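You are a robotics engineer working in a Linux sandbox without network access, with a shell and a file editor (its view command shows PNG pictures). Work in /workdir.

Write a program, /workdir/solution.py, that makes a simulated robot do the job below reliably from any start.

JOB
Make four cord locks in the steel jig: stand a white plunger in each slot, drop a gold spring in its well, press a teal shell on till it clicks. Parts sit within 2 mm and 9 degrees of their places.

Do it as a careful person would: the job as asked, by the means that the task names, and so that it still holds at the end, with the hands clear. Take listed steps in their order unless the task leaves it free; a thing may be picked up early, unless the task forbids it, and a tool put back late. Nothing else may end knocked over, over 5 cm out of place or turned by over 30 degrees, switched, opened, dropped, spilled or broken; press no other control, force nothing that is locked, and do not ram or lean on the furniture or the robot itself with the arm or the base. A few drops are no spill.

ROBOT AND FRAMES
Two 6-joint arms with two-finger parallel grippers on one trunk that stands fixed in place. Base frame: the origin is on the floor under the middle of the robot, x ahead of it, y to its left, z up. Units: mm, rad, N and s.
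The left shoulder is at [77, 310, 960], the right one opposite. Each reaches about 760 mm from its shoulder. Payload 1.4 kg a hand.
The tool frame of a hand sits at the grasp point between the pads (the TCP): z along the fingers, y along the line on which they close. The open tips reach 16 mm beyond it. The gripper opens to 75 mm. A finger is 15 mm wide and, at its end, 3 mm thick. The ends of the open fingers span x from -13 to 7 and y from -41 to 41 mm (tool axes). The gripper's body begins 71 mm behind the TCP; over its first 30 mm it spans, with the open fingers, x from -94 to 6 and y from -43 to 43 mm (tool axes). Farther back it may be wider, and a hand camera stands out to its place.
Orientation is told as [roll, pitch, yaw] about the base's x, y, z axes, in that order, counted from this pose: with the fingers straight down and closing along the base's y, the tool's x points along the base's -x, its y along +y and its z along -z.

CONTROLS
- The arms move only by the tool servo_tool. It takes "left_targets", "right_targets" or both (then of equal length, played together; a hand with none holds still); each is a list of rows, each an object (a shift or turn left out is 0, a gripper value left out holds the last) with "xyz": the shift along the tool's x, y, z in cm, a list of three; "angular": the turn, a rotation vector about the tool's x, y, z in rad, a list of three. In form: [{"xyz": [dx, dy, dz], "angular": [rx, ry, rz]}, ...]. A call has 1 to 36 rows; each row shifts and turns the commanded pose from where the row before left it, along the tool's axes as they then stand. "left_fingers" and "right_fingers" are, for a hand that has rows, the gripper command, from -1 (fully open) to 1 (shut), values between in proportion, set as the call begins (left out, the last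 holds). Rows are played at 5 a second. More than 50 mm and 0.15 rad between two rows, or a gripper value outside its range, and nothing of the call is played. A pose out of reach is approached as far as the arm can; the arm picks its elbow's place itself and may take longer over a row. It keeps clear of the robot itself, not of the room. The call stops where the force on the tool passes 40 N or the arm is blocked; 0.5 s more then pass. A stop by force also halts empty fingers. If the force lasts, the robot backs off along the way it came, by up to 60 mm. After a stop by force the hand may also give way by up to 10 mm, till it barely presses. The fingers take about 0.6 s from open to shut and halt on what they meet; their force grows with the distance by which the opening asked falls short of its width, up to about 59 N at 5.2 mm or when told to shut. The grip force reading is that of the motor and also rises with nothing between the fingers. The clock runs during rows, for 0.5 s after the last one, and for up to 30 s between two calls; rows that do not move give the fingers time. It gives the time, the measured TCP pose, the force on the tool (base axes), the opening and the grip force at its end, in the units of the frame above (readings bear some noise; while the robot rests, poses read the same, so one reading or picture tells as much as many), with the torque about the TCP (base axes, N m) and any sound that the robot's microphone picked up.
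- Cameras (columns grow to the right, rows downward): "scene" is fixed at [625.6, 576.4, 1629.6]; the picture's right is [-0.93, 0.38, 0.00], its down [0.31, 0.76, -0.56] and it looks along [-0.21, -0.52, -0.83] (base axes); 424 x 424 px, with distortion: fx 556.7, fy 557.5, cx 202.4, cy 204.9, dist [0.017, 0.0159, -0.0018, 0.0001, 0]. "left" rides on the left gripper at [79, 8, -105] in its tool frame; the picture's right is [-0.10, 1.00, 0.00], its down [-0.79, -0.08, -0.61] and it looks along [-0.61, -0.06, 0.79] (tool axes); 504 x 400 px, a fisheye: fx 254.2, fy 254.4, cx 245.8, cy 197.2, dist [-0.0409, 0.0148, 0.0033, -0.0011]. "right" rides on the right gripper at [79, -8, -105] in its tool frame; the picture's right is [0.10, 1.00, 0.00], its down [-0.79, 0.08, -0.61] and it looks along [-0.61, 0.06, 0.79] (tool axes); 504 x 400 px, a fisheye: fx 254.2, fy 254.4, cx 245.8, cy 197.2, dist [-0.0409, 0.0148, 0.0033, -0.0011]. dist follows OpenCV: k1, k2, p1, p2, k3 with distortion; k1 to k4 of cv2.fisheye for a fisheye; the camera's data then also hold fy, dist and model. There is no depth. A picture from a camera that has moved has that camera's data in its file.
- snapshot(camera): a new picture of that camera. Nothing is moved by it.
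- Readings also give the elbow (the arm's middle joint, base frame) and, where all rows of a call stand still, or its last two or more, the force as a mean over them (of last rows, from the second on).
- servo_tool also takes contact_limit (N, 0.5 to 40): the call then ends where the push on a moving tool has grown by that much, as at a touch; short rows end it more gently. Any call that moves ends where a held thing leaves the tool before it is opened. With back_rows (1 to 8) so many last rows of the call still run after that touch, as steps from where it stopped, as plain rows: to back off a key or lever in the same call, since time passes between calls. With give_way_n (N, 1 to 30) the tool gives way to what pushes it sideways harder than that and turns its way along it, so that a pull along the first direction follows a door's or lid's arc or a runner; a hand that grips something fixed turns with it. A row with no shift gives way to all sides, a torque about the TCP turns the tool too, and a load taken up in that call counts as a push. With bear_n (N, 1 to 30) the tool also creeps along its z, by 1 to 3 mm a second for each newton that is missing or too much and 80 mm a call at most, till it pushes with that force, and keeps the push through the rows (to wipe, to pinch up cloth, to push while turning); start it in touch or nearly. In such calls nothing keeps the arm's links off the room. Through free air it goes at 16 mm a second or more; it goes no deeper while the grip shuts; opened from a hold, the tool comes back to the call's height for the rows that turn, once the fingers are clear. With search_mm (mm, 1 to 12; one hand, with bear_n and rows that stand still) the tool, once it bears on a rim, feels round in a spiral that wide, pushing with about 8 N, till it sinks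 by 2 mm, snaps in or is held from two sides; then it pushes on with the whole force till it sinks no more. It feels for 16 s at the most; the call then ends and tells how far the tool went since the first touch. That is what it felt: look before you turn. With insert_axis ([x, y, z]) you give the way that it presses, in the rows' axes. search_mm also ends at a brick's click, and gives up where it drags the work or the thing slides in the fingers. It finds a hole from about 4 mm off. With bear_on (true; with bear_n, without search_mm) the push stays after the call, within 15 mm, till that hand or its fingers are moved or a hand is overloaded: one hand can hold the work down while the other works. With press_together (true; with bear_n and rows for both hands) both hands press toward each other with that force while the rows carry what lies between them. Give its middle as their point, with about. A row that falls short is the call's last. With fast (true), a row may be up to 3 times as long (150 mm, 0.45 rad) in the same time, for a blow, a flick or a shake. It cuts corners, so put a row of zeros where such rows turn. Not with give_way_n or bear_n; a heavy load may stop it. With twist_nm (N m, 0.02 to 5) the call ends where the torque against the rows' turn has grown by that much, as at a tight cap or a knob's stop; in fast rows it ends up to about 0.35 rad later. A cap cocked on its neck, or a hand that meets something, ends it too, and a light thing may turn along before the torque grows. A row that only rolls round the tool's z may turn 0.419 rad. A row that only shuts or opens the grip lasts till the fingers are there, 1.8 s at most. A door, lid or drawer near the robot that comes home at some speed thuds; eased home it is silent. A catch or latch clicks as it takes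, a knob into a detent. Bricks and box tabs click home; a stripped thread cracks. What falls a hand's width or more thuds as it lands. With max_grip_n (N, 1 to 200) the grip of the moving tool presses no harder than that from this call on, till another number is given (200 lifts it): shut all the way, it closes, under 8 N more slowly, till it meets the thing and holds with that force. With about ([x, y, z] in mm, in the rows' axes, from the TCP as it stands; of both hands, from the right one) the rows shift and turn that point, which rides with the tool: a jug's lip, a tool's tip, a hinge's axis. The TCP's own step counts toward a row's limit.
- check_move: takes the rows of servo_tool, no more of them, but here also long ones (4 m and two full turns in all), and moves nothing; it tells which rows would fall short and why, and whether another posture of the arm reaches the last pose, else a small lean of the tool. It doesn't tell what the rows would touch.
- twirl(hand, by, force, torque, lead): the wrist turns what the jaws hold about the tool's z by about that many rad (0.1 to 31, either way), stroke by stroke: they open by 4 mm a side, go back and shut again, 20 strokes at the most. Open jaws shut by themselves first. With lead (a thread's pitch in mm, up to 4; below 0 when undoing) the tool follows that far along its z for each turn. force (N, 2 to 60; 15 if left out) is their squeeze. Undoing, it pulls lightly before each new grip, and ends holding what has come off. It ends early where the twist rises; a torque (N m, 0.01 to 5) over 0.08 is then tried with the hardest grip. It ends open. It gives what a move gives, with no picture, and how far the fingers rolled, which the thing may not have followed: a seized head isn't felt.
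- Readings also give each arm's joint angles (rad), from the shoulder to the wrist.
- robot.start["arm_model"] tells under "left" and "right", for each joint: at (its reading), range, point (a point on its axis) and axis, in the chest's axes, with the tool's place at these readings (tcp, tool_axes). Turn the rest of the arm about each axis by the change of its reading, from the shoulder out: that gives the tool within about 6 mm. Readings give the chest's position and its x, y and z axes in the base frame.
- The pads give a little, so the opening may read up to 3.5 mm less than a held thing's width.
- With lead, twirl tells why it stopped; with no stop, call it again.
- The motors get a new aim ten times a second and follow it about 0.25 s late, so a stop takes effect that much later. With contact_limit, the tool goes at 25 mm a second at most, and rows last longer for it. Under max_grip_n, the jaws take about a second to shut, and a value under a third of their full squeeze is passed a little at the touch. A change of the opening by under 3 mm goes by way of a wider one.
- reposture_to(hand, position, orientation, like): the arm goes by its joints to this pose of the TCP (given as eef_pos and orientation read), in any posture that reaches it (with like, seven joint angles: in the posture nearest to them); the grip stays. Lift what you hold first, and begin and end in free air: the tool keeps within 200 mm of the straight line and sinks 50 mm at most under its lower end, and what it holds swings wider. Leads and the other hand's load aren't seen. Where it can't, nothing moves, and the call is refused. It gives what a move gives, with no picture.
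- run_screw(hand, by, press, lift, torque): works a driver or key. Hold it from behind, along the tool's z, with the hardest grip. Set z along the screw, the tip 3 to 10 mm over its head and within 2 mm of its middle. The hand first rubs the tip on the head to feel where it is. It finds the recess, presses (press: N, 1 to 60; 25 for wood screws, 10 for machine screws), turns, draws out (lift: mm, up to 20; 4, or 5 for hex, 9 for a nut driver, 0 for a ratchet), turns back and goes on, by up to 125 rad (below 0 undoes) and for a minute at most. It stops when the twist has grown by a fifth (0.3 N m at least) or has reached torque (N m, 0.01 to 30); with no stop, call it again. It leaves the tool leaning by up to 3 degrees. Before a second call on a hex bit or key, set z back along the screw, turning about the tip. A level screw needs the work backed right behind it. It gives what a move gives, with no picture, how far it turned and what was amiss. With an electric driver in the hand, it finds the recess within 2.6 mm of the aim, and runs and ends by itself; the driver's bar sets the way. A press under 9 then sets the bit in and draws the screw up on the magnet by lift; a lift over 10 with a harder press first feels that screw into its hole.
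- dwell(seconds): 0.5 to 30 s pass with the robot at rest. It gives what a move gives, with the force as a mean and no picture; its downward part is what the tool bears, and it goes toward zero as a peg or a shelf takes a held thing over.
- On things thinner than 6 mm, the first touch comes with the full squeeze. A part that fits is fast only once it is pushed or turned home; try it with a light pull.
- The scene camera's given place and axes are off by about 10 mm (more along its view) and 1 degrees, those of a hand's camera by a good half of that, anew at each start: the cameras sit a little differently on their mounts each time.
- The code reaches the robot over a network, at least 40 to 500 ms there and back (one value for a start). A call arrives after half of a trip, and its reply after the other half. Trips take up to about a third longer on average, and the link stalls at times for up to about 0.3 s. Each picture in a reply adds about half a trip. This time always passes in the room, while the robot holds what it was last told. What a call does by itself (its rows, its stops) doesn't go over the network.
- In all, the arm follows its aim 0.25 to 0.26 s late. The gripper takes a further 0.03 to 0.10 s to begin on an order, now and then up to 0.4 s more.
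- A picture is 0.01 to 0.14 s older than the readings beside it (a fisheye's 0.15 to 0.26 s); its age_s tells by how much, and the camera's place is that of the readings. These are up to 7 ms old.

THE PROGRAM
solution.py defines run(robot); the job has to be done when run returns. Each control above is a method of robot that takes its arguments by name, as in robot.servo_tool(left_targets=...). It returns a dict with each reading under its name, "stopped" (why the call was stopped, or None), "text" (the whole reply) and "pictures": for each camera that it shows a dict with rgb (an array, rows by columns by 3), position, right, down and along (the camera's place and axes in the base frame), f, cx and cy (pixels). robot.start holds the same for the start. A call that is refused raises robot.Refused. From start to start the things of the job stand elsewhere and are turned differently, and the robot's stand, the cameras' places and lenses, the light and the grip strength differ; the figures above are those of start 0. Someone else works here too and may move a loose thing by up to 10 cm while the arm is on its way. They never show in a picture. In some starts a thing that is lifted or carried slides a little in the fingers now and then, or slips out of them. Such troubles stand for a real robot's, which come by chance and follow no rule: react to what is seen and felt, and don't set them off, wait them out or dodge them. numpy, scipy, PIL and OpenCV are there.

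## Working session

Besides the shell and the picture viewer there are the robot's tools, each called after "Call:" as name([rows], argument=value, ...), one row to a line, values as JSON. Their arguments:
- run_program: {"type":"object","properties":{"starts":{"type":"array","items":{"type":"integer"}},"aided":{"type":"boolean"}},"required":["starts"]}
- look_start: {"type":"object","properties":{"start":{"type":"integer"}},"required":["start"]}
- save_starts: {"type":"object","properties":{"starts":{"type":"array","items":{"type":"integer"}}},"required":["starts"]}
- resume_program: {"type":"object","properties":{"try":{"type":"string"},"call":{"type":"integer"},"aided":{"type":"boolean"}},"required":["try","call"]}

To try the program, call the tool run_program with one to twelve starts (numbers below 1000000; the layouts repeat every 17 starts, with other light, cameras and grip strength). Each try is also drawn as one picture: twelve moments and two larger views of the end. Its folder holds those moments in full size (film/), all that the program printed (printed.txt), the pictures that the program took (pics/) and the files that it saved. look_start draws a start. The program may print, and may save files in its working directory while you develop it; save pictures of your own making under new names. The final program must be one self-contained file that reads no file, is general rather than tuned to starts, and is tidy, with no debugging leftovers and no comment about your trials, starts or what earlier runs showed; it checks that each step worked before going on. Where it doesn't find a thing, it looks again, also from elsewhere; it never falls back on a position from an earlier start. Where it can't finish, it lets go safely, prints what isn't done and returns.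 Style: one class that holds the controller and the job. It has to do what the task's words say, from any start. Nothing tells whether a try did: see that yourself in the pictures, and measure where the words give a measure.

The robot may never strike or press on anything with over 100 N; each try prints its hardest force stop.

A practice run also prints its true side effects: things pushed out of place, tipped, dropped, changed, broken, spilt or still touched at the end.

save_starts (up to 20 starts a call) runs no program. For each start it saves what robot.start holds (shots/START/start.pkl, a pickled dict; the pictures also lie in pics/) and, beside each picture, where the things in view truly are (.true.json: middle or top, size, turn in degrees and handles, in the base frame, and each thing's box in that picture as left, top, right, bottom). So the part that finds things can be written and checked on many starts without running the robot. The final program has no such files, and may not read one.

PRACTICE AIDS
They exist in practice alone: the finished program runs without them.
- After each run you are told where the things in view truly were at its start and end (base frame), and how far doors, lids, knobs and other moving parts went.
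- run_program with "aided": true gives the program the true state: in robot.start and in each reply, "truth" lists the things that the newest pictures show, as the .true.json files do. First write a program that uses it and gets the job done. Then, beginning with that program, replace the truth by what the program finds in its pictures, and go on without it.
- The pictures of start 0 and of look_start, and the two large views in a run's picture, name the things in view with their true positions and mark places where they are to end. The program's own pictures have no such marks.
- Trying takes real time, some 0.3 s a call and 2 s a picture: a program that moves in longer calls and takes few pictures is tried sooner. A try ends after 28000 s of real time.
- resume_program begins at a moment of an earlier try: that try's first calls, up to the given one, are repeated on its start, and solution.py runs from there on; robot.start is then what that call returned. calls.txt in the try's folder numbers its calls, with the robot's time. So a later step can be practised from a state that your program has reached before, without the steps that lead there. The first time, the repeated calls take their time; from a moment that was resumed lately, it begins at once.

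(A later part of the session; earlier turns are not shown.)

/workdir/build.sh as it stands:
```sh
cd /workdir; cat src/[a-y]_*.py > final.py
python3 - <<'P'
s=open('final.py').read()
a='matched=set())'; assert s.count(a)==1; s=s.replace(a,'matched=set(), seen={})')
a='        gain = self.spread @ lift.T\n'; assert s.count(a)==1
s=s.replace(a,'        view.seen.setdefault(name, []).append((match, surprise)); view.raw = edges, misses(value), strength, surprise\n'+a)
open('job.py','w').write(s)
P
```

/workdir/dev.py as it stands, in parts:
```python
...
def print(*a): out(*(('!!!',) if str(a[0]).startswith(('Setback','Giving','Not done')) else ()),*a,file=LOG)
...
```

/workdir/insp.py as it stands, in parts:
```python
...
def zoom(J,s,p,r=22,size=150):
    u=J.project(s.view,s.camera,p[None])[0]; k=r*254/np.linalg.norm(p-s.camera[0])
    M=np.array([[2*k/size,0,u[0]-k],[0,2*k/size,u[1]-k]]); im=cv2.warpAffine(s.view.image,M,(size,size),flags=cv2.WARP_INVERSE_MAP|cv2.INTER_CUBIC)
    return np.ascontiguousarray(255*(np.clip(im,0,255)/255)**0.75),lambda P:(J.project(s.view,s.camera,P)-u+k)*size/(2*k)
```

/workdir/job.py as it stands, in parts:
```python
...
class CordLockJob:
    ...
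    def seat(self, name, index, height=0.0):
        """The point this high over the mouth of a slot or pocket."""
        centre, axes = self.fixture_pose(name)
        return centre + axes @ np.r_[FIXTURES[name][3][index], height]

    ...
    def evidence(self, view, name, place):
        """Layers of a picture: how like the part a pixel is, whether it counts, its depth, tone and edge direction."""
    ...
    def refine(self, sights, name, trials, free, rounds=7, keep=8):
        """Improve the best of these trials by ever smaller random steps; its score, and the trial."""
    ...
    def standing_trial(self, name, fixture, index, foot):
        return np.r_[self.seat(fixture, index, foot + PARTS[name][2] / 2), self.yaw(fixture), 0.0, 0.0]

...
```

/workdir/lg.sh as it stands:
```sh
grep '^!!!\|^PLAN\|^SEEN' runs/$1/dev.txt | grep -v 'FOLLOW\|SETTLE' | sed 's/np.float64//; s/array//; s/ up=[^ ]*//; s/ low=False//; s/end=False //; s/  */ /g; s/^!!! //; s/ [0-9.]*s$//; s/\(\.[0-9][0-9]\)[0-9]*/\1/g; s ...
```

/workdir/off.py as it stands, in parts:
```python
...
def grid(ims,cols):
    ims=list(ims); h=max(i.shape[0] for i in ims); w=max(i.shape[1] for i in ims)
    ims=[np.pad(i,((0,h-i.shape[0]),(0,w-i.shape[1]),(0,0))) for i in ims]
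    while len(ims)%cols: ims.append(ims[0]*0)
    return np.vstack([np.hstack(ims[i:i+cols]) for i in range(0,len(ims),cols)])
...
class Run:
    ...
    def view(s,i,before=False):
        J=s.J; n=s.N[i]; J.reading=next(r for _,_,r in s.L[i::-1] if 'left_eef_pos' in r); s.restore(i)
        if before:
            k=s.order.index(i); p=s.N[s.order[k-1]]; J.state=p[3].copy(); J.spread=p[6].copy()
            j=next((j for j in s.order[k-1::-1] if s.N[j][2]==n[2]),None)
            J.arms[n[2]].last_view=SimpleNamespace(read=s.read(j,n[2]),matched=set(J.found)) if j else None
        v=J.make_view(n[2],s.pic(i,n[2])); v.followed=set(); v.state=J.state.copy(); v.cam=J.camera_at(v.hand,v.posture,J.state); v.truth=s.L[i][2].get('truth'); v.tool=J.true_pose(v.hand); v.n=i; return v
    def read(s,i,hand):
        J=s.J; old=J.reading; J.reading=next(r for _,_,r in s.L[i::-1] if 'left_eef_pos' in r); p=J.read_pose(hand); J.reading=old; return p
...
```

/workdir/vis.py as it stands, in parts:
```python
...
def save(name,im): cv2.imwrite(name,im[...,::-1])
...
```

```bash
cd /workdir; sh lg.sh 024_start119 | grep -v '^PLAN [a-z]* [0-3] ' | cut -c1-140 | grep -A14 'DROP.*spring'; python3 - <<'P'
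import glob,re
tot={}
for f in sorted(glob.glob('runs/0[12]*/dev.txt')):
    L=open(f).read().split('\n'); kind=None; n=0; t0=None
    for i,l in enumerate(L):
        if l.startswith('PLAN'): kind=l.split()[1]; tot[kind]=tot.get(kind,0)+1; t0=None
        m=re.match(r'\s+(\d+) [lr] t (\S+) \[(.*?)\] F .* op (\S+) (\S+)',l)
        if m:
            last=m
            if t0 is None and float(m[5])>30: t0=m
        if 'slipped' in l:
            nx=next((x for x in L[i:i+60] if 'INSPECT' in x),'')
            print(f[5:18],kind,'after',t0 and round(float(last[2])-float(t0[2]),1),'s calls',t0 and int(last[1])-int(t0[1]),'from',t0 and t0[3],'at',last[3],re.sub(r'.*TRUE','',nx)[:42])
print(tot)
P
```

```text
DROP table spring [614.8 -48.62 838.94] 720
Setback: dropped.
INSPECT spring [615. -49. 839.] 100 [722, 726] score 0.80 [679.7 -49.3 757. ] ang [ 2. -1. 134.] tilt 134 TRUE [([711, -49, 742], 92, 90)]
INSPECT spring [697. -32. 756.] 20 [] score 0.00 None
INSPECT spring [765. -49. 839.] 100 [] score 0.00 None
INSPECT spring [690. 81. 839.] 100 [731, 735] score 0.54 [682.7 -39.7 757. ] ang [-22. -3. -50.] tilt 50 TRUE []
INSPECT spring [700. -22. 756.] 20 [] score 0.00 None
INSPECT spring [540. 81. 839.] 100 [739, 743] score 0.28 [561.7 -43.9 747.3] ang [ 47. -3. -60.] tilt 60 TRUE []
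INSPECT spring [579. -29. 746.] 20 [748, 752] score 0.40 [562.6 -66.5 743.9] ang [-12. 7. 135.] tilt 134 TRUE []
Setback: no way is found to bring a spring to the jig.
INSPECT spring [580. -51. 743.] 100 [756, 760] score 0.43 [ 560.9 -125.9 744.4] ang [-144. 1. 44.] tilt 44 TRUE [([592, -106, 771], 57, 0)]
INSPECT spring [ 580. -111. 743.] 20 [764, 768] score 0.37 [ 562.7 -111.8 743.3] ang [ 61. -0. -71.] tilt 71 TRUE [([592, -106, 771], 57, 0)
Setback: no way is found to bring a spring to the jig.
INSPECT spring [582. -96. 742.] 100 [772, 776] score 0.47 [568.4 -64.9 740.7] ang [ -6. 91. -167.] tilt 89 TRUE []
INSPECT spring [586. -49. 740.] 20 [780, 784] score 0.31 [565.1 -85.6 742.2] ang [ -78. 90. -100.] tilt 90 TRUE [([592, -106, 771], 57, 0)]
010_start20/d ('plunger', after 13.5 s calls 8 from 278.9, 286.4, 774.5 at 367.7, 112.4, 804.0 
010_start24/d ('plunger', after 10.3 s calls 8 from 297.2, 237.3, 776.6 at 367.8, 10.4, 808.4 
010_start26/d ('shell', after 6.3 s calls 6 from 363.0, -212.8, 779.8 at 366.2, -206.8, 864.9 
012_start35/d ('plunger', after 3.0 s calls 4 from 283.1, 184.4, 775.5 at 282.3, 184.5, 814.5 
016_start18/d plunger after 4.6 s calls 5 from 275.1, 244.1, 778.3 at 272.2, 242.2, 866.9  [([392.0, 245.0, 743.0], -84.0, 90)] 5s
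017_start17/d plunger after 6.8 s calls 5 from 438.8, -9.7, 769.9 at 440.7, -11.0, 866.5  [([475.0, 15.0, 743.0], 123.0, 90)] 5s
017_start49/d plunger after 28.9 s calls 15 from 389.0, 132.2, 777.0 at 407.2, 137.9, 872.2  [([377.0, 124.0, 743.0], 90.0, 90)] 4s
019_start53/d shell after 6.8 s calls 5 from 450.0, -195.1, 780.7 at 448.7, -195.3, 865.2  [([440.0, -192.0, 764.0], -72.0, 90)] 5s
023_start101/ shell after 11.8 s calls 8 from 325.7, 85.5, 761.3 at 440.4, -92.7, 794.9  [([452.0, -90.0, 746.0], 50.0, 90)] 6s
023_start113/ shell after 4.2 s calls 5 from 488.7, -262.3, 768.5 at 487.8, -260.7, 864.1  [([488.0, -262.0, 752.0], -80.0, 0)] 5s
024_start117/ plunger after 10.0 s calls 6 from 358.7, 451.8, 755.1 at 441.9, 109.6, 876.8  [([427.0, 117.0, 743.0], 7.0, 90)] 5s
024_start117/ plunger after 1.8 s calls 2 from 434.3, 354.2, 780.1 at 435.5, 354.3, 792.7  [([433.0, 351.0, 763.0], -113.0, 8)] 5s
024_start122/ spring after 4.2 s calls 5 from 303.2, -118.4, 777.5 at 302.3, -119.9, 849.1  [([303.0, -122.0, 760.0], -49.0, 2)] 4s
{"('plunger',": 67, "('spring',": 65, "('shell',": 62, 'plunger': 372, 'spring': 285, 'shell': 375}
```

```bash
cd /workdir; grep -n 'DROP jig plunger' -B6 -A14 runs/024_start125/dev.txt | cut -c1-210; python3 - <<'P'
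from insp import *
R=Run('024_start125'); J=R.J
ims=[]
for i in (347,351,356,410,414):
    v=R.view(i); p=J.seat('jig',3,4); s=J.evidence(v,'plunger',p); im,_=zoom(J,s,p,30,240); ims.append(im)
    t=J.standing_trial('plunger','jig',3,-5.5); print(i,J.refine([s],'plunger',t[None],[0.8,0.8,0.4,0.03,0.15,0.03]),t[:3])
save('pics/m.png',grid(ims,5))
P
```

```text
355-    335 r t 457.1 [631.6, -76.1, 812.8] F [-4.4, -1.9, -0.2] op 5.2 53.1  
356-    336 r t 457.9 [630.4, -75.1, 810.4] F [-2.1, -0.9, 1.0] op 5.2 53.1  
357-  look 337 r jig jig:0.98/2.8 she!:0.63/1.1,0.63/1.1 0.1s foot [68.69 -0.57 17.22] ERR plunger [ 0.6   0.21 -3.68] true [638.0, -75.0, 791.0] -176.0 0
358-    338 r t 458.9 [630.0, -74.9, 808.4] F [-3.3, -1.6, 0.8] op 5.2 52.8  
359-    339 r t 459.7 [630.5, -75.0, 807.0] F [0.3, 0.7, 1.2] op 5.2 52.6  
360-    340 r t 460.4 [631.0, -74.6, 805.5] F [-3.2, -1.4, 0.4] op 5.2 52.7  
361:!!! DROP jig plunger [636.02 -88.93 772.92] 341
362-    341 r t 462.4 [632.0, -74.8, 809.4] F [0.5, 0.0, -1.5] op 19.0 0.1  
363-!!! Setback: dropped.
364-    342 r t 463.8 [632.4, -74.8, 811.9] F [4.6, 2.4, -1.1] op 28.1 0.1  
365-    343 r t 465.6 [631.7, -74.0, 831.0] F [0.1, -0.3, -1.0] op 28.1 0.1  
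366-    344 r t 466.6 [631.7, -74.0, 855.2] F [-1.0, 0.5, -1.3] op 28.1 0.1  
367-    345 r t 467.4 [632.7, -74.5, 872.6] F [0.2, 0.2, -1.8] op 28.1 0.0  
368-    346 r t 469.4 [581.5, -65.5, 846.6] F [-3.4, -3.3, -0.4] op 70.3 0.0  
369-  look 347 r None she:0.79/2.4,0.99/8.0,0.99/8.0,0.99/8.0,0.99/8.0,0.82/1.0 jig:0.96/2.9 0.3s 
370-    348 r t 470.7 [579.4, -66.3, 867.6] F [0.7, -0.2, -0.4] op 70.3 0.0  
371-    349 r t 471.5 [580.0, -67.0, 871.0] F [4.0, 2.2, -0.4] op 70.3 0.1  
372-    350 r t 474.9 [598.3, -118.8, 849.7] F [-1.0, 0.5, 0.2] op 70.3 0.1  
373-  look 351 r None jig:0.93/3.4 plu:0.97/0.6 spr:0.88/0.6 0.1s 
374-!!! INSPECT plunger [636. -89. 773.] 100.0 [347, 351] score 0.66 [643.5 -24.  767.2] ang [  3.   2. 151.] tilt 150 TRUE [] 2s
375-!!! INSPECT plunger [786. -89. 773.] 100.0 [] score 0.00 None 0s
347 (np.float64(0.3531282282561856), array([636.62, -88.28, 766.02,   0.1 ,   0.03,   0.06])) [635.89 -88.5  764.74]
351 (np.float64(0.3728005431090343), array([636.06, -87.86, 766.  ,  -0.  ,  -0.01,   0.06])) [635.66 -89.28 764.9 ]
356 (np.float64(0.8050483810667309), array([635.04, -92.09, 766.68,   0.07,   0.22,   0.03])) [635.66 -89.28 764.9 ]
410 (np.float64(0.6658732938453997), array([637.16, -89.51, 765.57,   0.05,  -0.02,   0.16])) [635.81 -89.38 765.39]
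414 (np.float64(0.6724745568650649), array([638.26, -87.43, 765.65,   0.07,   0.08,   0.01])) [635.78 -89.55 765.38]
```

View /workdir/pics/m.png

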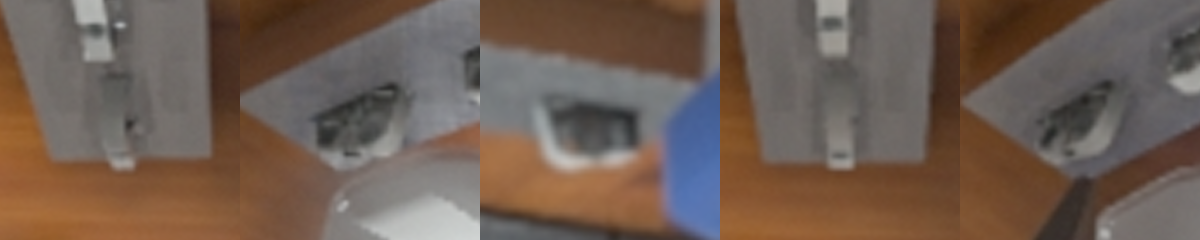

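```bash
cd /workdir; sh build.sh; cp final.py solution.py; grep -c '' solution.py; grep -n 'truth\|open(\|pickle' solution.py
```

```text
1551
```

Call:
run_program(starts=[1000,1001,1002,1003,1004,1005,1006,1007,1008,1009,1010,1011], aided=false)

```text
start 1000: the program ran to its end; ended at 812 s after 637 calls; force stops 1, the hardest at 40 N; side effects: none; picture: runs/025_start1000/film.png
truly, at the start (base frame, mm): steel jig middle [616.0, -130.0, 750.0], turned -1.0 degrees; white plunger middle [476.0, 114.0, 762.0], turned -76.0 degrees; white plunger middle [491.0, 56.0, 762.0], turned -76.0 degrees; white plunger middle [523.0, 126.0, 762.0], turned -76.0 degrees; white plunger middle [538.0, 67.0, 762.0], turned -76.0 degrees; teal shell middle [566.0, -240.0, 763.0], turned -113.0 degrees; teal shell middle [543.0, -296.0, 763.0], turned -113.0 degrees; teal shell middle [610.0, -259.0, 763.0], turned -113.0 degrees; teal shell middle [587.0, -314.0, 763.0], turned -113.0 degrees; finished teal lock middle [445.0, -220.0, 746.0], turned -78.0 degrees; narrow yellow prong middle [418.0, 513.0, 745.0], turned -94.0 degrees; spring holder middle [474.0, -111.0, 749.0], turned -100.0 degrees; shell holder middle [576.0, -277.0, 749.0], turned -113.0 degrees
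truly, at the end (base frame, mm): steel jig middle [616.0, -130.0, 750.0], turned -1.0 degrees; white plunger middle [685.0, -131.0, 765.0], turned 180.0 degrees; gold spring middle [685.0, -131.0, 771.0], turned 137.0 degrees; white plunger middle [639.0, -130.0, 765.0], turned 180.0 degrees; gold spring middle [640.0, -130.0, 771.0], turned 119.0 degrees; white plunger middle [593.0, -130.0, 765.0], turned 179.0 degrees; gold spring middle [593.0, -130.0, 771.0], turned 179.0 degrees; white plunger middle [547.0, -129.0, 765.0], turned -1.0 degrees; gold spring middle [547.0, -130.0, 771.0], turned -90.0 degrees; teal shell middle [639.0, -130.0, 773.0], turned 179.0 degrees; teal shell middle [547.0, -129.0, 773.0], turned 179.0 degrees; teal shell middle [685.0, -131.0, 773.0], turned 179.0 degrees; teal shell middle [593.0, -130.0, 773.0], turned 178.0 degrees; narrow yellow prong middle [418.0, 513.0, 745.0], turned -94.0 degrees; finished teal lock middle [445.0, -220.0, 746.0], turned -78.0 degrees; shell holder middle [576.0, -277.0, 749.0], turned -113.0 degrees
All four cord locks are made.

start 1001: the program ran to its end; ended at 660 s after 517 calls; force stops 1, the hardest at 40 N; side effects: none; picture: runs/025_start1001/film.png
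truly, at the start (base frame, mm): steel jig middle [316.0, 336.0, 750.0], turned 97.0 degrees; white plunger middle [432.0, 352.0, 762.0], turned -112.0 degrees; white plunger middle [409.0, 296.0, 762.0], turned -112.0 degrees; white plunger middle [476.0, 333.0, 762.0], turned -112.0 degrees; white plunger middle [453.0, 278.0, 762.0], turned -112.0 degrees; teal shell middle [459.0, 42.0, 763.0], turned -59.0 degrees; teal shell middle [490.0, -9.0, 763.0], turned -59.0 degrees; teal shell middle [500.0, 67.0, 763.0], turned -59.0 degrees; teal shell middle [531.0, 16.0, 763.0], turned -59.0 degrees; plunger holder middle [442.0, 315.0, 749.0], turned -112.0 degrees; spring holder middle [347.0, 135.0, 749.0], turned -94.0 degrees; lid middle [610.0, 200.0, 799.0], turned 98.0 degrees; finished teal lock middle [345.0, -20.0, 746.0], turned -78.0 degrees; lidded box for finished locks middle [610.0, 200.0, 770.0], turned 98.0 degrees; shell holder middle [495.0, 29.0, 749.0], turned -59.0 degrees; narrow yellow prong middle [318.0, 713.0, 745.0], turned -94.0 degrees
truly, at the end (base frame, mm): steel jig middle [316.0, 336.0, 750.0], turned 97.0 degrees; white plunger middle [313.0, 359.0, 765.0], turned -83.0 degrees; white plunger middle [307.0, 404.0, 765.0], turned -82.0 degrees; white plunger middle [319.0, 313.0, 765.0], turned 98.0 degrees; white plunger middle [325.0, 268.0, 765.0], turned 98.0 degrees; teal shell middle [313.0, 359.0, 773.0], turned 98.0 degrees; teal shell middle [307.0, 404.0, 773.0], turned 98.0 degrees; teal shell middle [319.0, 313.0, 773.0], turned -82.0 degrees; teal shell middle [325.0, 268.0, 773.0], turned -82.0 degrees; plunger holder middle [443.0, 314.0, 749.0], turned -112.0 degrees; spring holder middle [345.0, 134.0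, 749.0], turned -94.0 degrees; lid middle [610.0, 200.0, 799.0], turned 98.0 degrees
All four cord locks are made.

start 1002: the program ran to its end; ended at 614 s after 525 calls; force stops 0; side effects: none; picture: runs/025_start1002/film.png
truly, at the start (base frame, mm): steel jig middle [515.0, -10.0, 750.0], turned -90.0 degrees; white plunger middle [392.0, 215.0, 762.0], turned -113.0 degrees; white plunger middle [369.0, 160.0, 762.0], turned -113.0 degrees; white plunger middle [437.0, 197.0, 762.0], turned -113.0 degrees; white plunger middle [414.0, 141.0, 762.0], turned -113.0 degrees; teal shell middle [484.0, -205.0, 763.0], turned -66.0 degrees; teal shell middle [509.0, -260.0, 763.0], turned -66.0 degrees; teal shell middle [527.0, -185.0, 763.0], turned -66.0 degrees; teal shell middle [552.0, -240.0, 763.0], turned -66.0 degrees; finished teal lock middle [395.0, -170.0, 746.0], turned -78.0 degrees; plunger holder middle [403.0, 178.0, 749.0], turned -113.0 degrees; spring holder middle [395.0, 9.0, 749.0], turned -69.0 degrees; shell holder middle [518.0, -223.0, 749.0], turned -66.0 degrees; lid middle [660.0, 50.0, 799.0], turned 98.0 degrees; lidded box for finished locks middle [660.0, 50.0, 770.0], turned 98.0 degrees
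truly, at the end (base frame, mm): steel jig middle [515.0, -10.0, 750.0], turned -90.0 degrees; white plunger middle [515.0, 13.0, 765.0], turned 90.0 degrees; white plunger middle [515.0, -79.0, 765.0], turned -90.0 degrees; gold spring middle [515.0, 60.0, 771.0], turned 148.0 degrees; white plunger middle [515.0, 59.0, 765.0], turned 90.0 degrees; white plunger middle [515.0, -33.0, 765.0], turned -90.0 degrees; teal shell middle [515.0, -33.0, 773.0], turned 90.0 degrees; teal shell middle [515.0, 59.0, 773.0], turned 90.0 degrees; teal shell middle [515.0, -79.0, 773.0], turned 91.0 degrees; teal shell middle [515.0, 13.0, 773.0], turned 90.0 degrees; narrow yellow prong middle [368.0, 563.0, 745.0], turned -94.0 degrees; plunger holder middle [404.0, 178.0, 749.0], turned -113.0 degrees; finished teal lock middle [395.0, -170.0, 746.0], turned -78.0 degrees; shell holder middle [518.0, -223.0, 749.0], turned -65.0 degrees
All four cord locks are made.

start 1003: the program ran to its end; ended at 982 s after 681 calls; force stops 0; side effects: none; picture: runs/025_start1003/film.png
truly, at the start (base frame, mm): steel jig middle [590.0, -129.0, 750.0], turned -93.0 degrees; white plunger middle [456.0, 313.0, 762.0], turned -59.0 degrees; white plunger middle [487.0, 261.0, 762.0], turned -59.0 degrees; white plunger middle [497.0, 337.0, 762.0], turned -59.0 degrees; white plunger middle [528.0, 286.0, 762.0], turned -59.0 degrees; teal shell middle [479.0, -84.0, 763.0], turned -91.0 degrees; teal shell middle [478.0, -144.0, 763.0], turned -91.0 degrees; teal shell middle [527.0, -84.0, 763.0], turned -91.0 degrees; teal shell middle [526.0, -144.0, 763.0], turned -91.0 degrees; narrow yellow prong middle [368.0, 663.0, 745.0], turned -94.0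 degrees; plunger holder middle [492.0, 299.0, 749.0], turned -59.0 degrees
truly, at the end (base frame, mm): steel jig middle [590.0, -129.0, 750.0], turned -93.0 degrees; white plunger middle [586.0, -198.0, 765.0], turned -92.0 degrees; white plunger middle [589.0, -152.0, 765.0], turned -93.0 degrees; gold spring middle [594.0, -60.0, 771.0], turned 110.0 degrees; white plunger middle [594.0, -60.0, 765.0], turned -94.0 degrees; white plunger middle [591.0, -106.0, 765.0], turned -93.0 degrees; teal shell middle [586.0, -198.0, 773.0], turned -92.0 degrees; teal shell middle [591.0, -106.0, 773.0], turned -92.0 degrees; teal shell middle [589.0, -152.0, 773.0], turned -93.0 degrees; teal shell middle [594.0, -60.0, 773.0], turned -94.0 degrees; narrow yellow prong middle [368.0, 663.0, 745.0], turned -94.0 degrees; plunger holder middle [492.0, 299.0, 749.0], turned -59.0 degrees
All four cord locks are made.

start 1004: the program ran to its end; ended at 696 s after 514 calls; force stops 0; side effects: none; picture: runs/025_start1004/film.png
truly, at the start (base frame, mm): steel jig middle [415.0, 40.0, 750.0], turned -90.0 degrees; white plunger middle [277.0, 245.0, 762.0], turned -84.0 degrees; white plunger middle [283.0, 186.0, 762.0], turned -84.0 degrees; white plunger middle [324.0, 251.0, 762.0], turned -84.0 degrees; white plunger middle [331.0, 191.0, 762.0], turned -84.0 degrees; teal shell middle [447.0, -119.0, 763.0], turned -93.0 degrees; teal shell middle [444.0, -179.0, 763.0], turned -93.0 degrees; teal shell middle [495.0, -122.0, 763.0], turned -93.0 degrees; teal shell middle [492.0, -181.0, 763.0], turned -93.0 degrees; plunger holder middle [304.0, 218.0, 749.0], turned -84.0 degrees; spring holder middle [361.0, 9.0, 749.0],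 turned -89.0 degrees; lid middle [560.0, 100.0, 799.0], turned 98.0 degrees; lidded box for finished locks middle [560.0, 100.0, 770.0], turned 98.0 degrees; finished teal lock middle [295.0, -120.0, 746.0], turned -78.0 degrees; shell holder middle [470.0, -150.0, 749.0], turned -93.0 degrees; clear bag of shells middle [647.0, 408.0, 752.0]
truly, at the end (base frame, mm): steel jig middle [415.0, 40.0, 750.0], turned -90.0 degrees; white plunger middle [415.0, 17.0, 765.0], turned -90.0 degrees; gold spring middle [415.0, 18.0, 771.0], turned 89.0 degrees; white plunger middle [415.0, 109.0, 765.0], turned -90.0 degrees; gold spring middle [415.0, 63.0, 771.0], turned 147.0 degrees; white plunger middle [415.0, -29.0, 765.0], turned -89.0 degrees; gold spring middle [415.0, 109.0, 771.0], turned -120.0 degrees; white plunger middle [415.0, 63.0, 765.0], turned -89.0 degrees; gold spring middle [415.0, -29.0, 771.0], turned -59.0 degrees; teal shell middle [415.0, 109.0, 773.0], turned -89.0 degrees; teal shell middle [415.0, -29.0, 773.0], turned -89.0 degrees; teal shell middle [415.0, 63.0, 773.0], turned -89.0 degrees; teal shell middle [415.0, 17.0, 773.0], turned -89.0 degrees; plunger holder middle [303.0, 218.0, 749.0], turned -84.0 degrees; finished teal lock middle [295.0, -120.0, 746.0], turned -78.0 degrees; clear bag of shells middle [647.0, 408.0, 752.0]
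All four cord locks are made.

start 1005: the program ran to its end; ended at 617 s after 517 calls; force stops 0; side effects: none; picture: runs/025_start1005/film.png
truly, at the start (base frame, mm): steel jig middle [415.0, -10.0, 750.0], turned -90.0 degrees; white plunger middle [352.0, 188.0, 762.0], turned -85.0 degrees; white plunger middle [358.0, 129.0, 762.0], turned -85.0 degrees; white plunger middle [400.0, 193.0, 762.0], turned -85.0 degrees; white plunger middle [406.0, 133.0, 762.0], turned -85.0 degrees; teal shell middle [405.0, -207.0, 763.0], turned -73.0 degrees; teal shell middle [423.0, -265.0, 763.0], turned -73.0 degrees; teal shell middle [451.0, -193.0, 763.0], turned -73.0 degrees; teal shell middle [469.0, -251.0, 763.0], turned -73.0 degrees; shell holder middle [437.0, -229.0, 749.0], turned -73.0 degrees; plunger holder middle [379.0, 161.0, 749.0], turned -85.0 degrees; finished teal lock middle [295.0, -170.0, 746.0], turned -78.0 degrees; spring holder middle [328.0, 15.0, 749.0], turned -64.0 degrees; lid middle [560.0, 50.0, 799.0], turned 98.0 degrees; lidded box for finished locks middle [560.0, 50.0, 770.0], turned 98.0 degrees; ink pad middle [620.0, -250.0, 748.0], turned 90.0 degrees
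truly, at the end (base frame, mm): steel jig middle [415.0, -10.0, 750.0], turned -90.0 degrees; white plunger middle [415.0, 13.0, 765.0], turned -90.0 degrees; white plunger middle [415.0, -79.0, 765.0], turned -90.0 degrees; gold spring middle [415.0, 13.0, 771.0], turned 159.0 degrees; white plunger middle [415.0, -33.0, 765.0], turned -90.0 degrees; gold spring middle [415.0, -33.0, 771.0], turned -88.0 degrees; white plunger middle [415.0, 59.0, 765.0], turned -89.0 degrees; gold spring middle [415.0, 59.0, 771.0], turned -12.0 degrees; teal shell middle [415.0, -33.0, 773.0], turned -90.0 degrees; teal shell middle [415.0, 59.0, 773.0], turned 90.0 degrees; teal shell middle [415.0, 13.0, 773.0], turned -91.0 degrees; teal shell middle [415.0, -79.0, 773.0], turned 90.0 degrees; shell holder middle [437.0, -229.0, 749.0], turned -73.0 degrees; finished teal lock middle [295.0, -170.0, 746.0], turned -78.0 degrees; plunger holder middle [379.0, 161.0, 749.0], turned -85.0 degrees
All four cord locks are made.

start 1006: the program ran to its end; ended at 558 s after 518 calls; force stops 0; side effects: none; picture: runs/025_start1006/film.png
truly, at the start (base frame, mm): steel jig middle [365.0, 40.0, 750.0], turned -90.0 degrees; white plunger middle [283.0, 287.0, 762.0], turned -110.0 degrees; white plunger middle [262.0, 231.0, 762.0], turned -110.0 degrees; white plunger middle [328.0, 270.0, 762.0], turned -110.0 degrees; white plunger middle [307.0, 214.0, 762.0], turned -110.0 degrees; teal shell middle [367.0, -103.0, 763.0], turned -97.0 degrees; teal shell middle [360.0, -162.0, 763.0], turned -97.0 degrees; teal shell middle [415.0, -108.0, 763.0], turned -97.0 degrees; teal shell middle [408.0, -168.0, 763.0], turned -97.0 degrees; spring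 holder middle [306.0, -68.0, 749.0], turned -92.0 degrees; shell holder middle [388.0, -135.0, 749.0], turned -97.0 degrees; finished teal lock middle [245.0, -120.0, 746.0], turned -78.0 degrees; plunger holder middle [295.0, 251.0, 749.0], turned -110.0 degrees; lid middle [510.0, 100.0, 799.0], turned 98.0 degrees; lidded box for finished locks middle [510.0, 100.0, 770.0], turned 98.0 degrees; ink pad middle [570.0, -200.0, 748.0], turned 90.0 degrees
truly, at the end (base frame, mm): steel jig middle [365.0, 40.0, 750.0], turned -90.0 degrees; white plunger middle [365.0, 109.0, 765.0], turned 90.0 degrees; gold spring middle [366.0, 109.0, 771.0], turned 90.0 degrees; white plunger middle [365.0, 17.0, 765.0], turned 90.0 degrees; white plunger middle [365.0, 63.0, 765.0], turned 90.0 degrees; gold spring middle [365.0, 63.0, 771.0], turned -126.0 degrees; white plunger middle [365.0, -29.0, 765.0], turned 90.0 degrees; gold spring middle [366.0, 17.0, 771.0], turned -60.0 degrees; teal shell middle [365.0, 109.0, 773.0], turned -90.0 degrees; teal shell middle [365.0, 17.0, 773.0], turned -90.0 degrees; teal shell middle [365.0, -29.0, 773.0], turned -89.0 degrees; teal shell middle [365.0, 63.0, 773.0], turned -90.0 degrees; plunger holder middle [295.0, 250.0, 749.0], turned -110.0 degrees; finished teal lock middle [245.0, -120.0, 746.0], turned -78.0 degrees; shell holder middle [388.0, -135.0, 749.0], turned -97.0 degrees; clear bag of shells middle [597.0, 408.0, 752.0]
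All four cord locks are made.

start 1007: the program ran to its end; ended at 1086 s after 771 calls; force stops 0; side effects: none; picture: runs/025_start1007/film.png
truly, at the start (base frame, mm): steel jig middle [248.0, 255.0, 750.0], turned -88.0 degrees; white plunger middle [346.0, 287.0, 762.0], turned -89.0 degrees; white plunger middle [347.0, 227.0, 762.0], turned -89.0 degrees; white plunger middle [394.0, 288.0, 762.0], turned -89.0 degrees; white plunger middle [395.0, 228.0, 762.0], turned -89.0 degrees; teal shell middle [365.0, -39.0, 763.0], turned -79.0 degrees; teal shell middle [377.0, -98.0, 763.0], turned -79.0 degrees; teal shell middle [412.0, -30.0, 763.0], turned -79.0 degrees; teal shell middle [424.0, -89.0, 763.0], turned -79.0 degrees; plunger holder middle [370.0, 258.0, 749.0], turned -89.0 degrees; finished teal lock middle [245.0, -120.0, 746.0], turned -78.0 degrees; spring holder middle [325.0, 114.0, 749.0], turned -92.0 degrees; shell holder middle [395.0, -64.0, 749.0], turned -79.0 degrees; lid middle [510.0, 100.0, 799.0], turned 98.0 degrees; lidded box for finished locks middle [510.0, 100.0, 770.0], turned 98.0 degrees; clear bag of shells middle [597.0, 408.0, 752.0]
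truly, at the end (base frame, mm): steel jig middle [248.0, 255.0, 750.0], turned -88.0 degrees; white plunger middle [251.0, 186.0, 765.0], turned -88.0 degrees; white plunger middle [247.0, 278.0, 765.0], turned -88.0 degrees; white plunger middle [249.0, 232.0, 765.0], turned 92.0 degrees; white plunger middle [245.0, 324.0, 765.0], turned 92.0 degrees; teal shell middle [247.0, 278.0, 773.0], turned -88.0 degrees; teal shell middle [249.0, 232.0, 773.0], turned -88.0 degrees; teal shell middle [245.0, 324.0, 773.0], turned 92.0 degrees; teal shell middle [251.0, 186.0, 773.0], turned -88.0 degrees; plunger holder middle [371.0, 258.0, 749.0], turned -88.0 degrees; clear bag of shells middle [597.0, 408.0, 752.0]; finished teal lock middle [245.0, -120.0, 746.0], turned -78.0 degrees; spring holder middle [325.0, 114.0, 749.0], turned -92.0 degrees
Setback: the fingers closed to 0.0 mm on a plunger.
All four cord locks are made.

start 1008: the program ran to its end; ended at 663 s after 536 calls; force stops 0; side effects: none; picture: runs/025_start1008/film.png
truly, at the start (base frame, mm): steel jig middle [494.0, 48.0, 750.0], turned -81.0 degrees; white plunger middle [355.0, 243.0, 762.0], turned -88.0 degrees; white plunger middle [357.0, 183.0, 762.0], turned -88.0 degrees; white plunger middle [402.0, 245.0, 762.0], turned -88.0 degrees; white plunger middle [405.0, 185.0, 762.0], turned -88.0 degrees; teal shell middle [499.0, -145.0, 763.0], turned -56.0 degrees; teal shell middle [532.0, -195.0, 763.0], turned -56.0 degrees; teal shell middle [538.0, -118.0, 763.0], turned -56.0 degrees; teal shell middle [572.0, -167.0, 763.0], turned -56.0 degrees; plunger holder middle [380.0, 214.0, 749.0], turned -88.0 degrees; spring holder middle [411.0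, 71.0, 749.0], turned -105.0 degrees; lid middle [660.0, 100.0, 799.0], turned 98.0 degrees; finished teal lock middle [395.0, -120.0, 746.0], turned -78.0 degrees; lidded box for finished locks middle [660.0, 100.0, 770.0], turned 98.0 degrees; shell holder middle [535.0, -156.0, 749.0], turned -56.0 degrees
truly, at the end (base frame, mm): steel jig middle [494.0, 48.0, 750.0], turned -81.0 degrees; white plunger middle [491.0, 71.0, 765.0], turned -82.0 degrees; white plunger middle [504.0, -20.0, 765.0], turned -81.0 degrees; white plunger middle [484.0, 116.0, 765.0], turned -81.0 degrees; white plunger middle [498.0, 26.0, 765.0], turned -81.0 degrees; teal shell middle [484.0, 116.0, 773.0], turned -81.0 degrees; teal shell middle [504.0, -20.0, 773.0], turned 99.0 degrees; teal shell middle [498.0, 26.0, 773.0], turned 99.0 degrees; teal shell middle [491.0, 71.0, 773.0], turned 98.0 degrees; narrow yellow prong middle [367.0, 613.0, 745.0], turned -94.0 degrees; plunger holder middle [378.0, 214.0, 749.0], turned -87.0 degrees; finished teal lock middle [395.0, -120.0, 746.0], turned -78.0 degrees
All four cord locks are made.

start 1009: the program ran to its end; ended at 685 s after 627 calls; force stops 0; side effects: none; picture: runs/025_start1009/film.png
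truly, at the start (base frame, mm): steel jig middle [570.0, -79.0, 750.0], turned -176.0 degrees; white plunger middle [441.0, 219.0, 762.0], turned -77.0 degrees; white plunger middle [455.0, 161.0, 762.0], turned -77.0 degrees; white plunger middle [488.0, 230.0, 762.0], turned -77.0 degrees; white plunger middle [502.0, 172.0, 762.0], turned -77.0 degrees; teal shell middle [555.0, -186.0, 763.0], turned -94.0 degrees; teal shell middle [550.0, -246.0, 763.0], turned -94.0 degrees; teal shell middle [603.0, -190.0, 763.0], turned -94.0 degrees; teal shell middle [598.0, -250.0, 763.0], turned -94.0 degrees; finished teal lock middle [395.0, -170.0, 746.0], turned -78.0 degrees; spring holder middle [385.0, -7.0, 749.0], turned -113.0 degrees; narrow yellow prong middle [368.0, 563.0, 745.0], turned -94.0 degrees; shell holder middle [576.0, -218.0, 749.0], turned -94.0 degrees; plunger holder middle [472.0, 196.0, 749.0], turned -77.0 degrees; lid middle [660.0, 50.0, 799.0], turned 98.0 degrees
truly, at the end (base frame, mm): steel jig middle [570.0, -79.0, 750.0], turned -176.0 degrees; white plunger middle [501.0, -83.0, 765.0], turned 4.0 degrees; white plunger middle [547.0, -81.0, 765.0], turned 3.0 degrees; teal shell middle [639.0, -74.0, 773.0], turned -177.0 degrees; teal shell middle [593.0, -77.0, 773.0], turned -176.0 degrees; teal shell middle [547.0, -81.0, 773.0], turned 2.0 degrees; teal shell middle [501.0, -83.0, 773.0], turned 4.0 degrees; narrow yellow prong middle [368.0, 563.0, 745.0], turned -94.0 degrees; finished teal lock middle [395.0, -170.0, 746.0], turned -78.0 degrees; plunger holder middle [473.0, 196.0, 749.0], turned -76.0 degrees; shell holder middle [576.0, -218.0, 749.0], turned -94.0 degrees
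All four cord locks are made.

start 1010: the program ran to its end; ended at 521 s after 518 calls; force stops 0; side effects: none; picture: runs/025_start1010/film.png
truly, at the start (base frame, mm): steel jig middle [365.0, 40.0, 750.0], turned -90.0 degrees; white plunger middle [295.0, 239.0, 762.0], turned -62.0 degrees; white plunger middle [323.0, 186.0, 762.0], turned -62.0 degrees; white plunger middle [338.0, 262.0, 762.0], turned -62.0 degrees; white plunger middle [366.0, 208.0, 762.0], turned -62.0 degrees; teal shell middle [328.0, -160.0, 763.0], turned -77.0 degrees; teal shell middle [341.0, -218.0, 763.0], turned -77.0 degrees; teal shell middle [375.0, -149.0, 763.0], turned -77.0 degrees; teal shell middle [388.0, -208.0, 763.0], turned -77.0 degrees; spring holder middle [274.0, 59.0, 749.0], turned -92.0 degrees; plunger holder middle [331.0, 224.0, 749.0], turned -62.0 degrees; lid middle [510.0, 100.0, 799.0], turned 98.0 degrees; shell holder middle [358.0, -184.0, 749.0], turned -77.0 degrees; finished teal lock middle [245.0, -120.0, 746.0], turned -78.0 degrees; lidded box for finished locks middle [510.0, 100.0, 770.0], turned 98.0 degrees; ink pad middle [570.0, -200.0, 748.0], turned 90.0 degrees
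truly, at the end (base frame, mm): steel jig middle [365.0, 40.0, 750.0], turned -90.0 degrees; white plunger middle [365.0, 17.0, 765.0], turned -90.0 degrees; gold spring middle [365.0, -29.0, 771.0], turned 92.0 degrees; white plunger middle [365.0, 109.0, 765.0], turned -90.0 degrees; gold spring middle [365.0, 63.0, 771.0], turned 152.0 degrees; white plunger middle [365.0, -29.0, 765.0], turned -90.0 degrees; gold spring middle [365.0, 109.0, 771.0], turned -146.0 degrees; white plunger middle [365.0, 63.0, 765.0], turned -90.0 degrees; gold spring middle [365.0, 17.0, 771.0], turned -57.0 degrees; teal shell middle [365.0, 109.0, 773.0], turned -91.0 degrees; teal shell middle [365.0, 17.0, 773.0], turned -91.0 degrees; teal shell middle [365.0, -29.0, 773.0], turned -91.0 degrees; teal shell middle [365.0, 63.0, 773.0], turned -91.0 degrees; plunger holder middle [331.0, 224.0, 749.0], turned -62.0 degrees; shell holder middle [358.0, -184.0, 749.0], turned -77.0 degrees; clear bag of shells middle [597.0, 408.0, 752.0]
All four cord locks are made.

start 1011: the program ran to its end; ended at 585 s after 558 calls; force stops 0; side effects: none; picture: runs/025_start1011/film.png
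truly, at the start (base frame, mm): steel jig middle [465.0, -60.0, 750.0], turned -90.0 degrees; white plunger middle [391.0, 158.0, 762.0], turned -84.0 degrees; white plunger middle [397.0, 98.0, 762.0], turned -84.0 degrees; white plunger middle [439.0, 163.0, 762.0], turned -84.0 degrees; white plunger middle [445.0, 104.0, 762.0], turned -84.0 degrees; teal shell middle [475.0, -217.0, 763.0], turned -93.0 degrees; teal shell middle [472.0, -277.0, 763.0], turned -93.0 degrees; teal shell middle [523.0, -219.0, 763.0], turned -93.0 degrees; teal shell middle [520.0, -279.0, 763.0], turned -93.0 degrees; finished teal lock middle [345.0, -220.0, 746.0], turned -78.0 degrees; narrow yellow prong middle [318.0, 513.0, 745.0], turned -94.0 degrees; shell holder middle [497.0, -248.0, 749.0], turned -93.0 degrees; spring holder middle [340.0, -28.0, 749.0], turned -121.0 degrees; plunger holder middle [418.0, 131.0, 749.0], turned -84.0 degrees; lid middle [610.0, 0.0, 799.0], turned 98.0 degrees; ink pad middle [670.0, -300.0, 748.0], turned 90.0 degrees
truly, at the end (base frame, mm): steel jig middle [465.0, -60.0, 750.0], turned -90.0 degrees; white plunger middle [465.0, -37.0, 765.0], turned -90.0 degrees; white plunger middle [465.0, -129.0, 765.0], turned -90.0 degrees; white plunger middle [465.0, 9.0, 765.0], turned -90.0 degrees; white plunger middle [465.0, -83.0, 765.0], turned -90.0 degrees; teal shell middle [465.0, 9.0, 773.0], turned -90.0 degrees; teal shell middle [465.0, -83.0, 773.0], turned -90.0 degrees; teal shell middle [465.0, -129.0, 773.0], turned -90.0 degrees; teal shell middle [465.0, -37.0, 773.0], turned -90.0 degrees; narrow yellow prong middle [318.0, 513.0, 745.0], turned -94.0 degrees; finished teal lock middle [345.0, -220.0,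 746.0], turned -78.0 degrees; shell holder middle [497.0, -248.0, 749.0], turned -93.0 degrees; plunger holder middle [418.0, 131.0, 749.0], turned -84.0 degrees
All four cord locks are made.
```

View /workdir/runs/025_start1007/film.png

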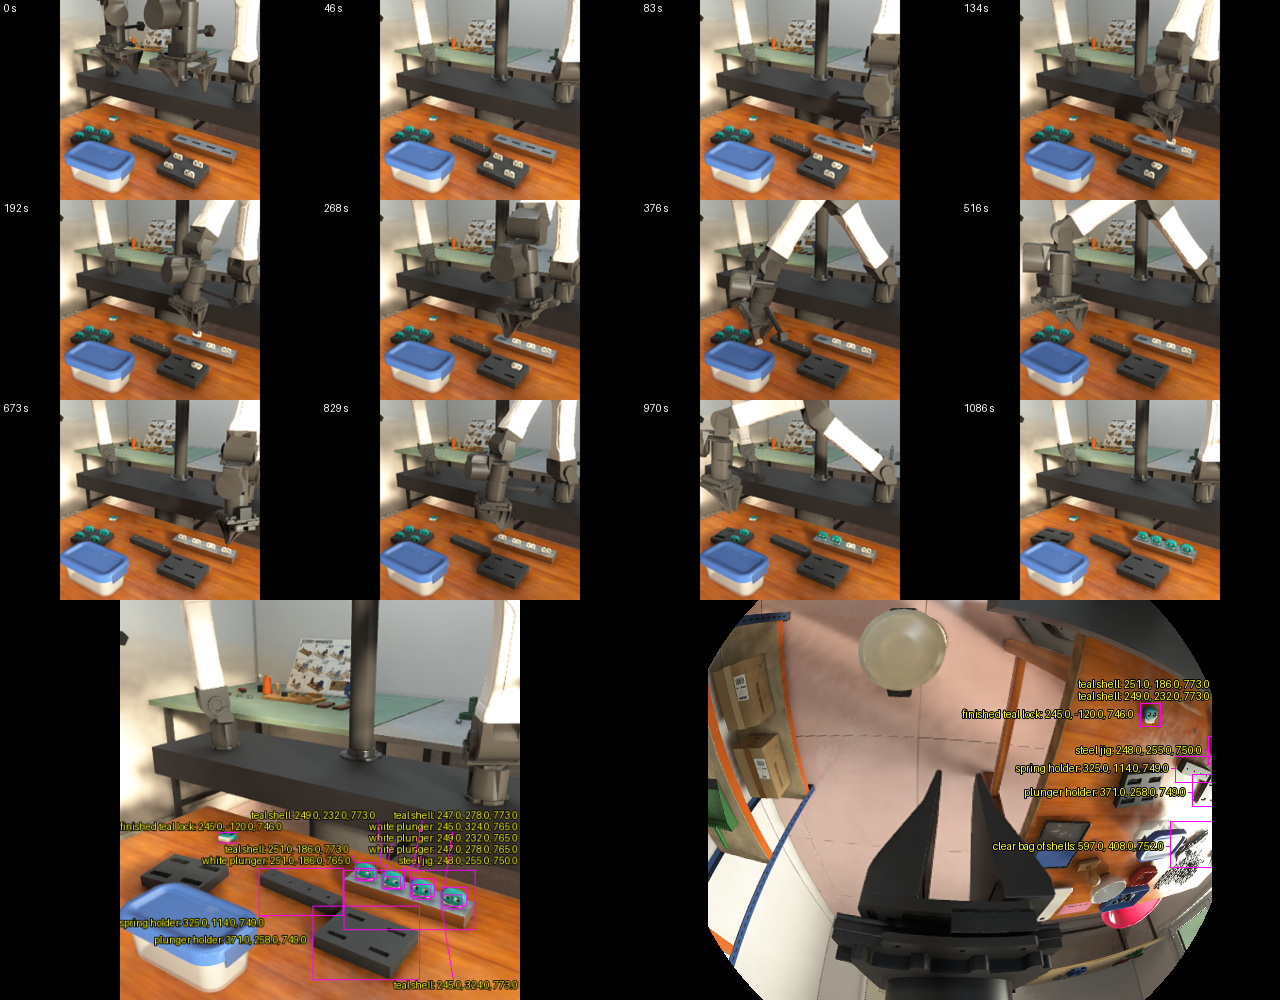

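```bash
cd /workdir; ls runs/025_start1007 runs/025_start1007/pics | head -20; sed -n 1,6p runs/025_start1007/calls.txt | cut -c1-300; grep -n -i 'stop' runs/025_start100[01]/calls.txt | cut -c1-300; ls runs/025_start1007/pics | wc -l
```

```text
runs/025_start1007:
calls.txt
film
film.png
pics
printed.txt
solution.py

runs/025_start1007/pics:
000_left.json
000_left.png
000_right.json
000_right.png
000_scene.json
000_scene.png
004_left.json
004_left.png
006_left.json
006_left.png
009_left.json
1 3.7 s servo_tool
2 6.1 s servo_tool
3 6.4 s snapshot
4 9.0 s servo_tool
5 9.3 s snapshot
6 12.1 s servo_tool
352
```

```bash
cd /workdir; awk '$2>200 && $2<330 && $4=="snapshot"{printf "%s(%s) ",$1,$2}' runs/025_start1007/calls.txt; echo; cat runs/025_start1007/pics/004_left.json | head -c 600; ls runs/025_start1007/pics | grep png | sed -n 40,75p | tr '\n' ' '
```

```text
135(207.1) 141(216.3) 143(219.1) 148(224.2) 155(231.3) 161(240.2) 165(246.6) 169(253.1) 173(259.5) 177(273.8) 179(276.5) 185(282.3) 194(291.9) 196(294.3) 200(303.6) 216(328.0) 
{"position": [204.2, 268.5, 990.7], "right": [-0.0998, 0.9949, 0.0166], "down": [0.6768, 0.0557, 0.7341], "along": [0.7293, 0.0845, -0.6789], "f": 254.2, "cx": 245.8, "cy": 197.2, "fy": 254.4, "dist": [-0.0409, 0.0148, 0.0033, -0.0011], "model": "fisheye", "age_s": 0.202}171_left.png 176_left.png 184_left.png 191_left.png 195_left.png 200_left.png 204_left.png 209_left.png 211_left.png 218_left.png 227_left.png 229_left.png 234_left.png 251_left.png 256_left.png 260_left.png 264_left.png 269_left.png 271_left.png 275_left.png 281_left.png 283_left.png 287_left.png 305_left.png 310_left.png 314_left.png 318_left.png 323_left.png 325_left.png 331_left.png 340_left.png 342_left.png 346_left.png 362_left.png 366_left.png 371_left.png 
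```

```bash
cd /workdir; python3 - <<'P'
import cv2,glob,numpy as np
from off import grid
d='runs/025_start1007'
snaps=[l.split() for l in open(d+'/calls.txt') if 'snapshot' in l]
files=sorted((f for f in glob.glob(d+'/pics/*.png') if int(f.split('/')[-1].split('_')[0])),key=lambda f:int(f.split('/')[-1].split('_')[0]))
ims=[]
for s,f in zip(snaps,files):
    if 214<float(s[1])<305:
        im=cv2.resize(cv2.imread(f)[40:260,140:360],None,fx=1.25,fy=1.25,interpolation=cv2.INTER_CUBIC); cv2.putText(im,s[0]+' '+s[1],(3,15),0,0.5,(0,255,255)); ims.append(im)
cv2.imwrite('pics/m.png',grid(ims,5))
P
```

```text
(no output)
```

View /workdir/pics/m.png

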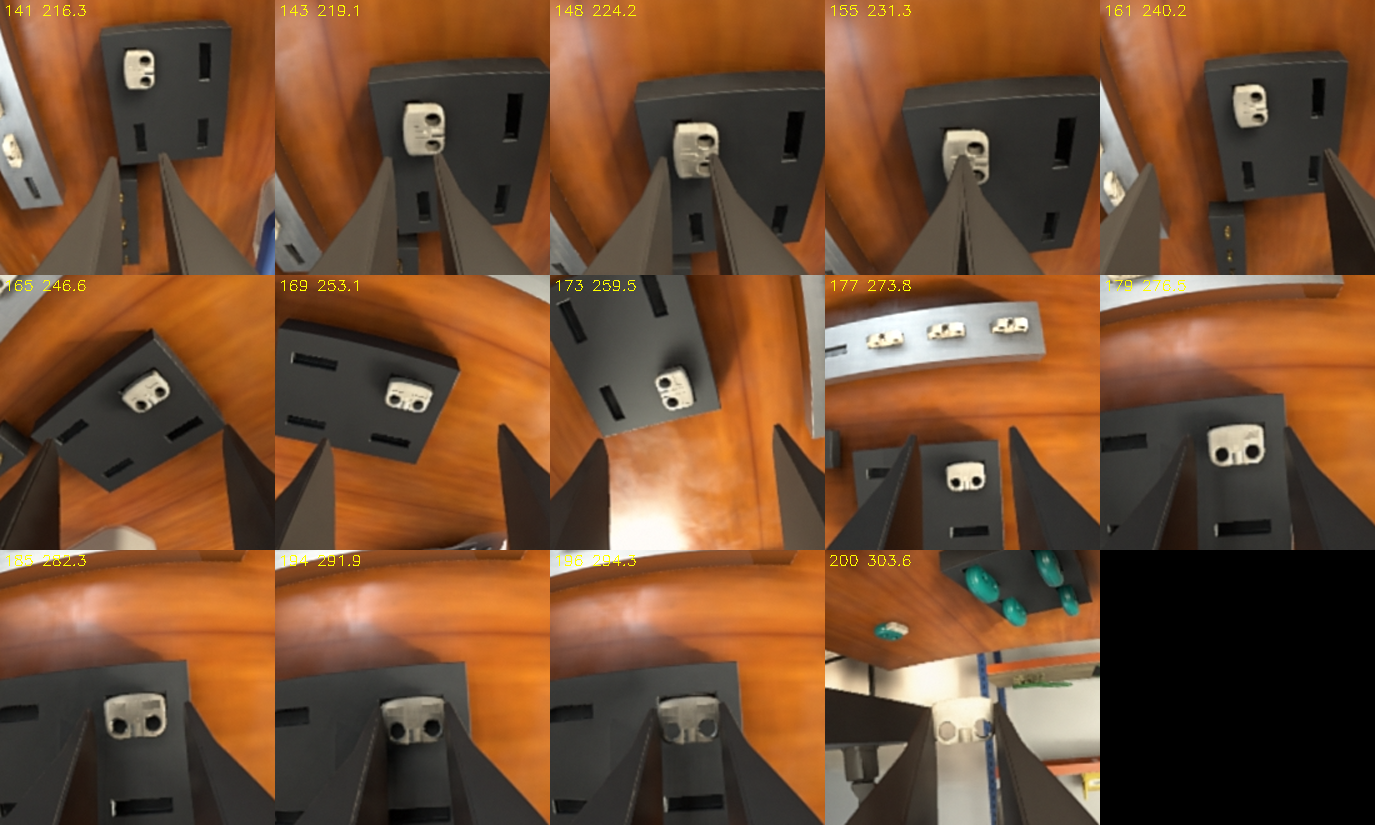

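```bash
cd /workdir; python3 - <<'P'
import cv2,glob,numpy as np
from off import grid
d='runs/025_start1007'
snaps=[l.split() for l in open(d+'/calls.txt') if 'snapshot' in l]
files=sorted((f for f in glob.glob(d+'/pics/*.png') if int(f.split('/')[-1].split('_')[0])),key=lambda f:int(f.split('/')[-1].split('_')[0]))
ims=[]
for s,f in zip(snaps,files):
    if 130<float(s[1])<217:
        im=cv2.resize(cv2.imread(f)[0:300,70:430],None,fx=0.85,fy=0.85,interpolation=cv2.INTER_AREA); cv2.putText(im,s[0]+' '+s[1],(3,15),0,0.5,(0,255,255)); ims.append(im)
cv2.imwrite('pics/m.png',grid(ims,5))
P
```

```text
(no output)
```

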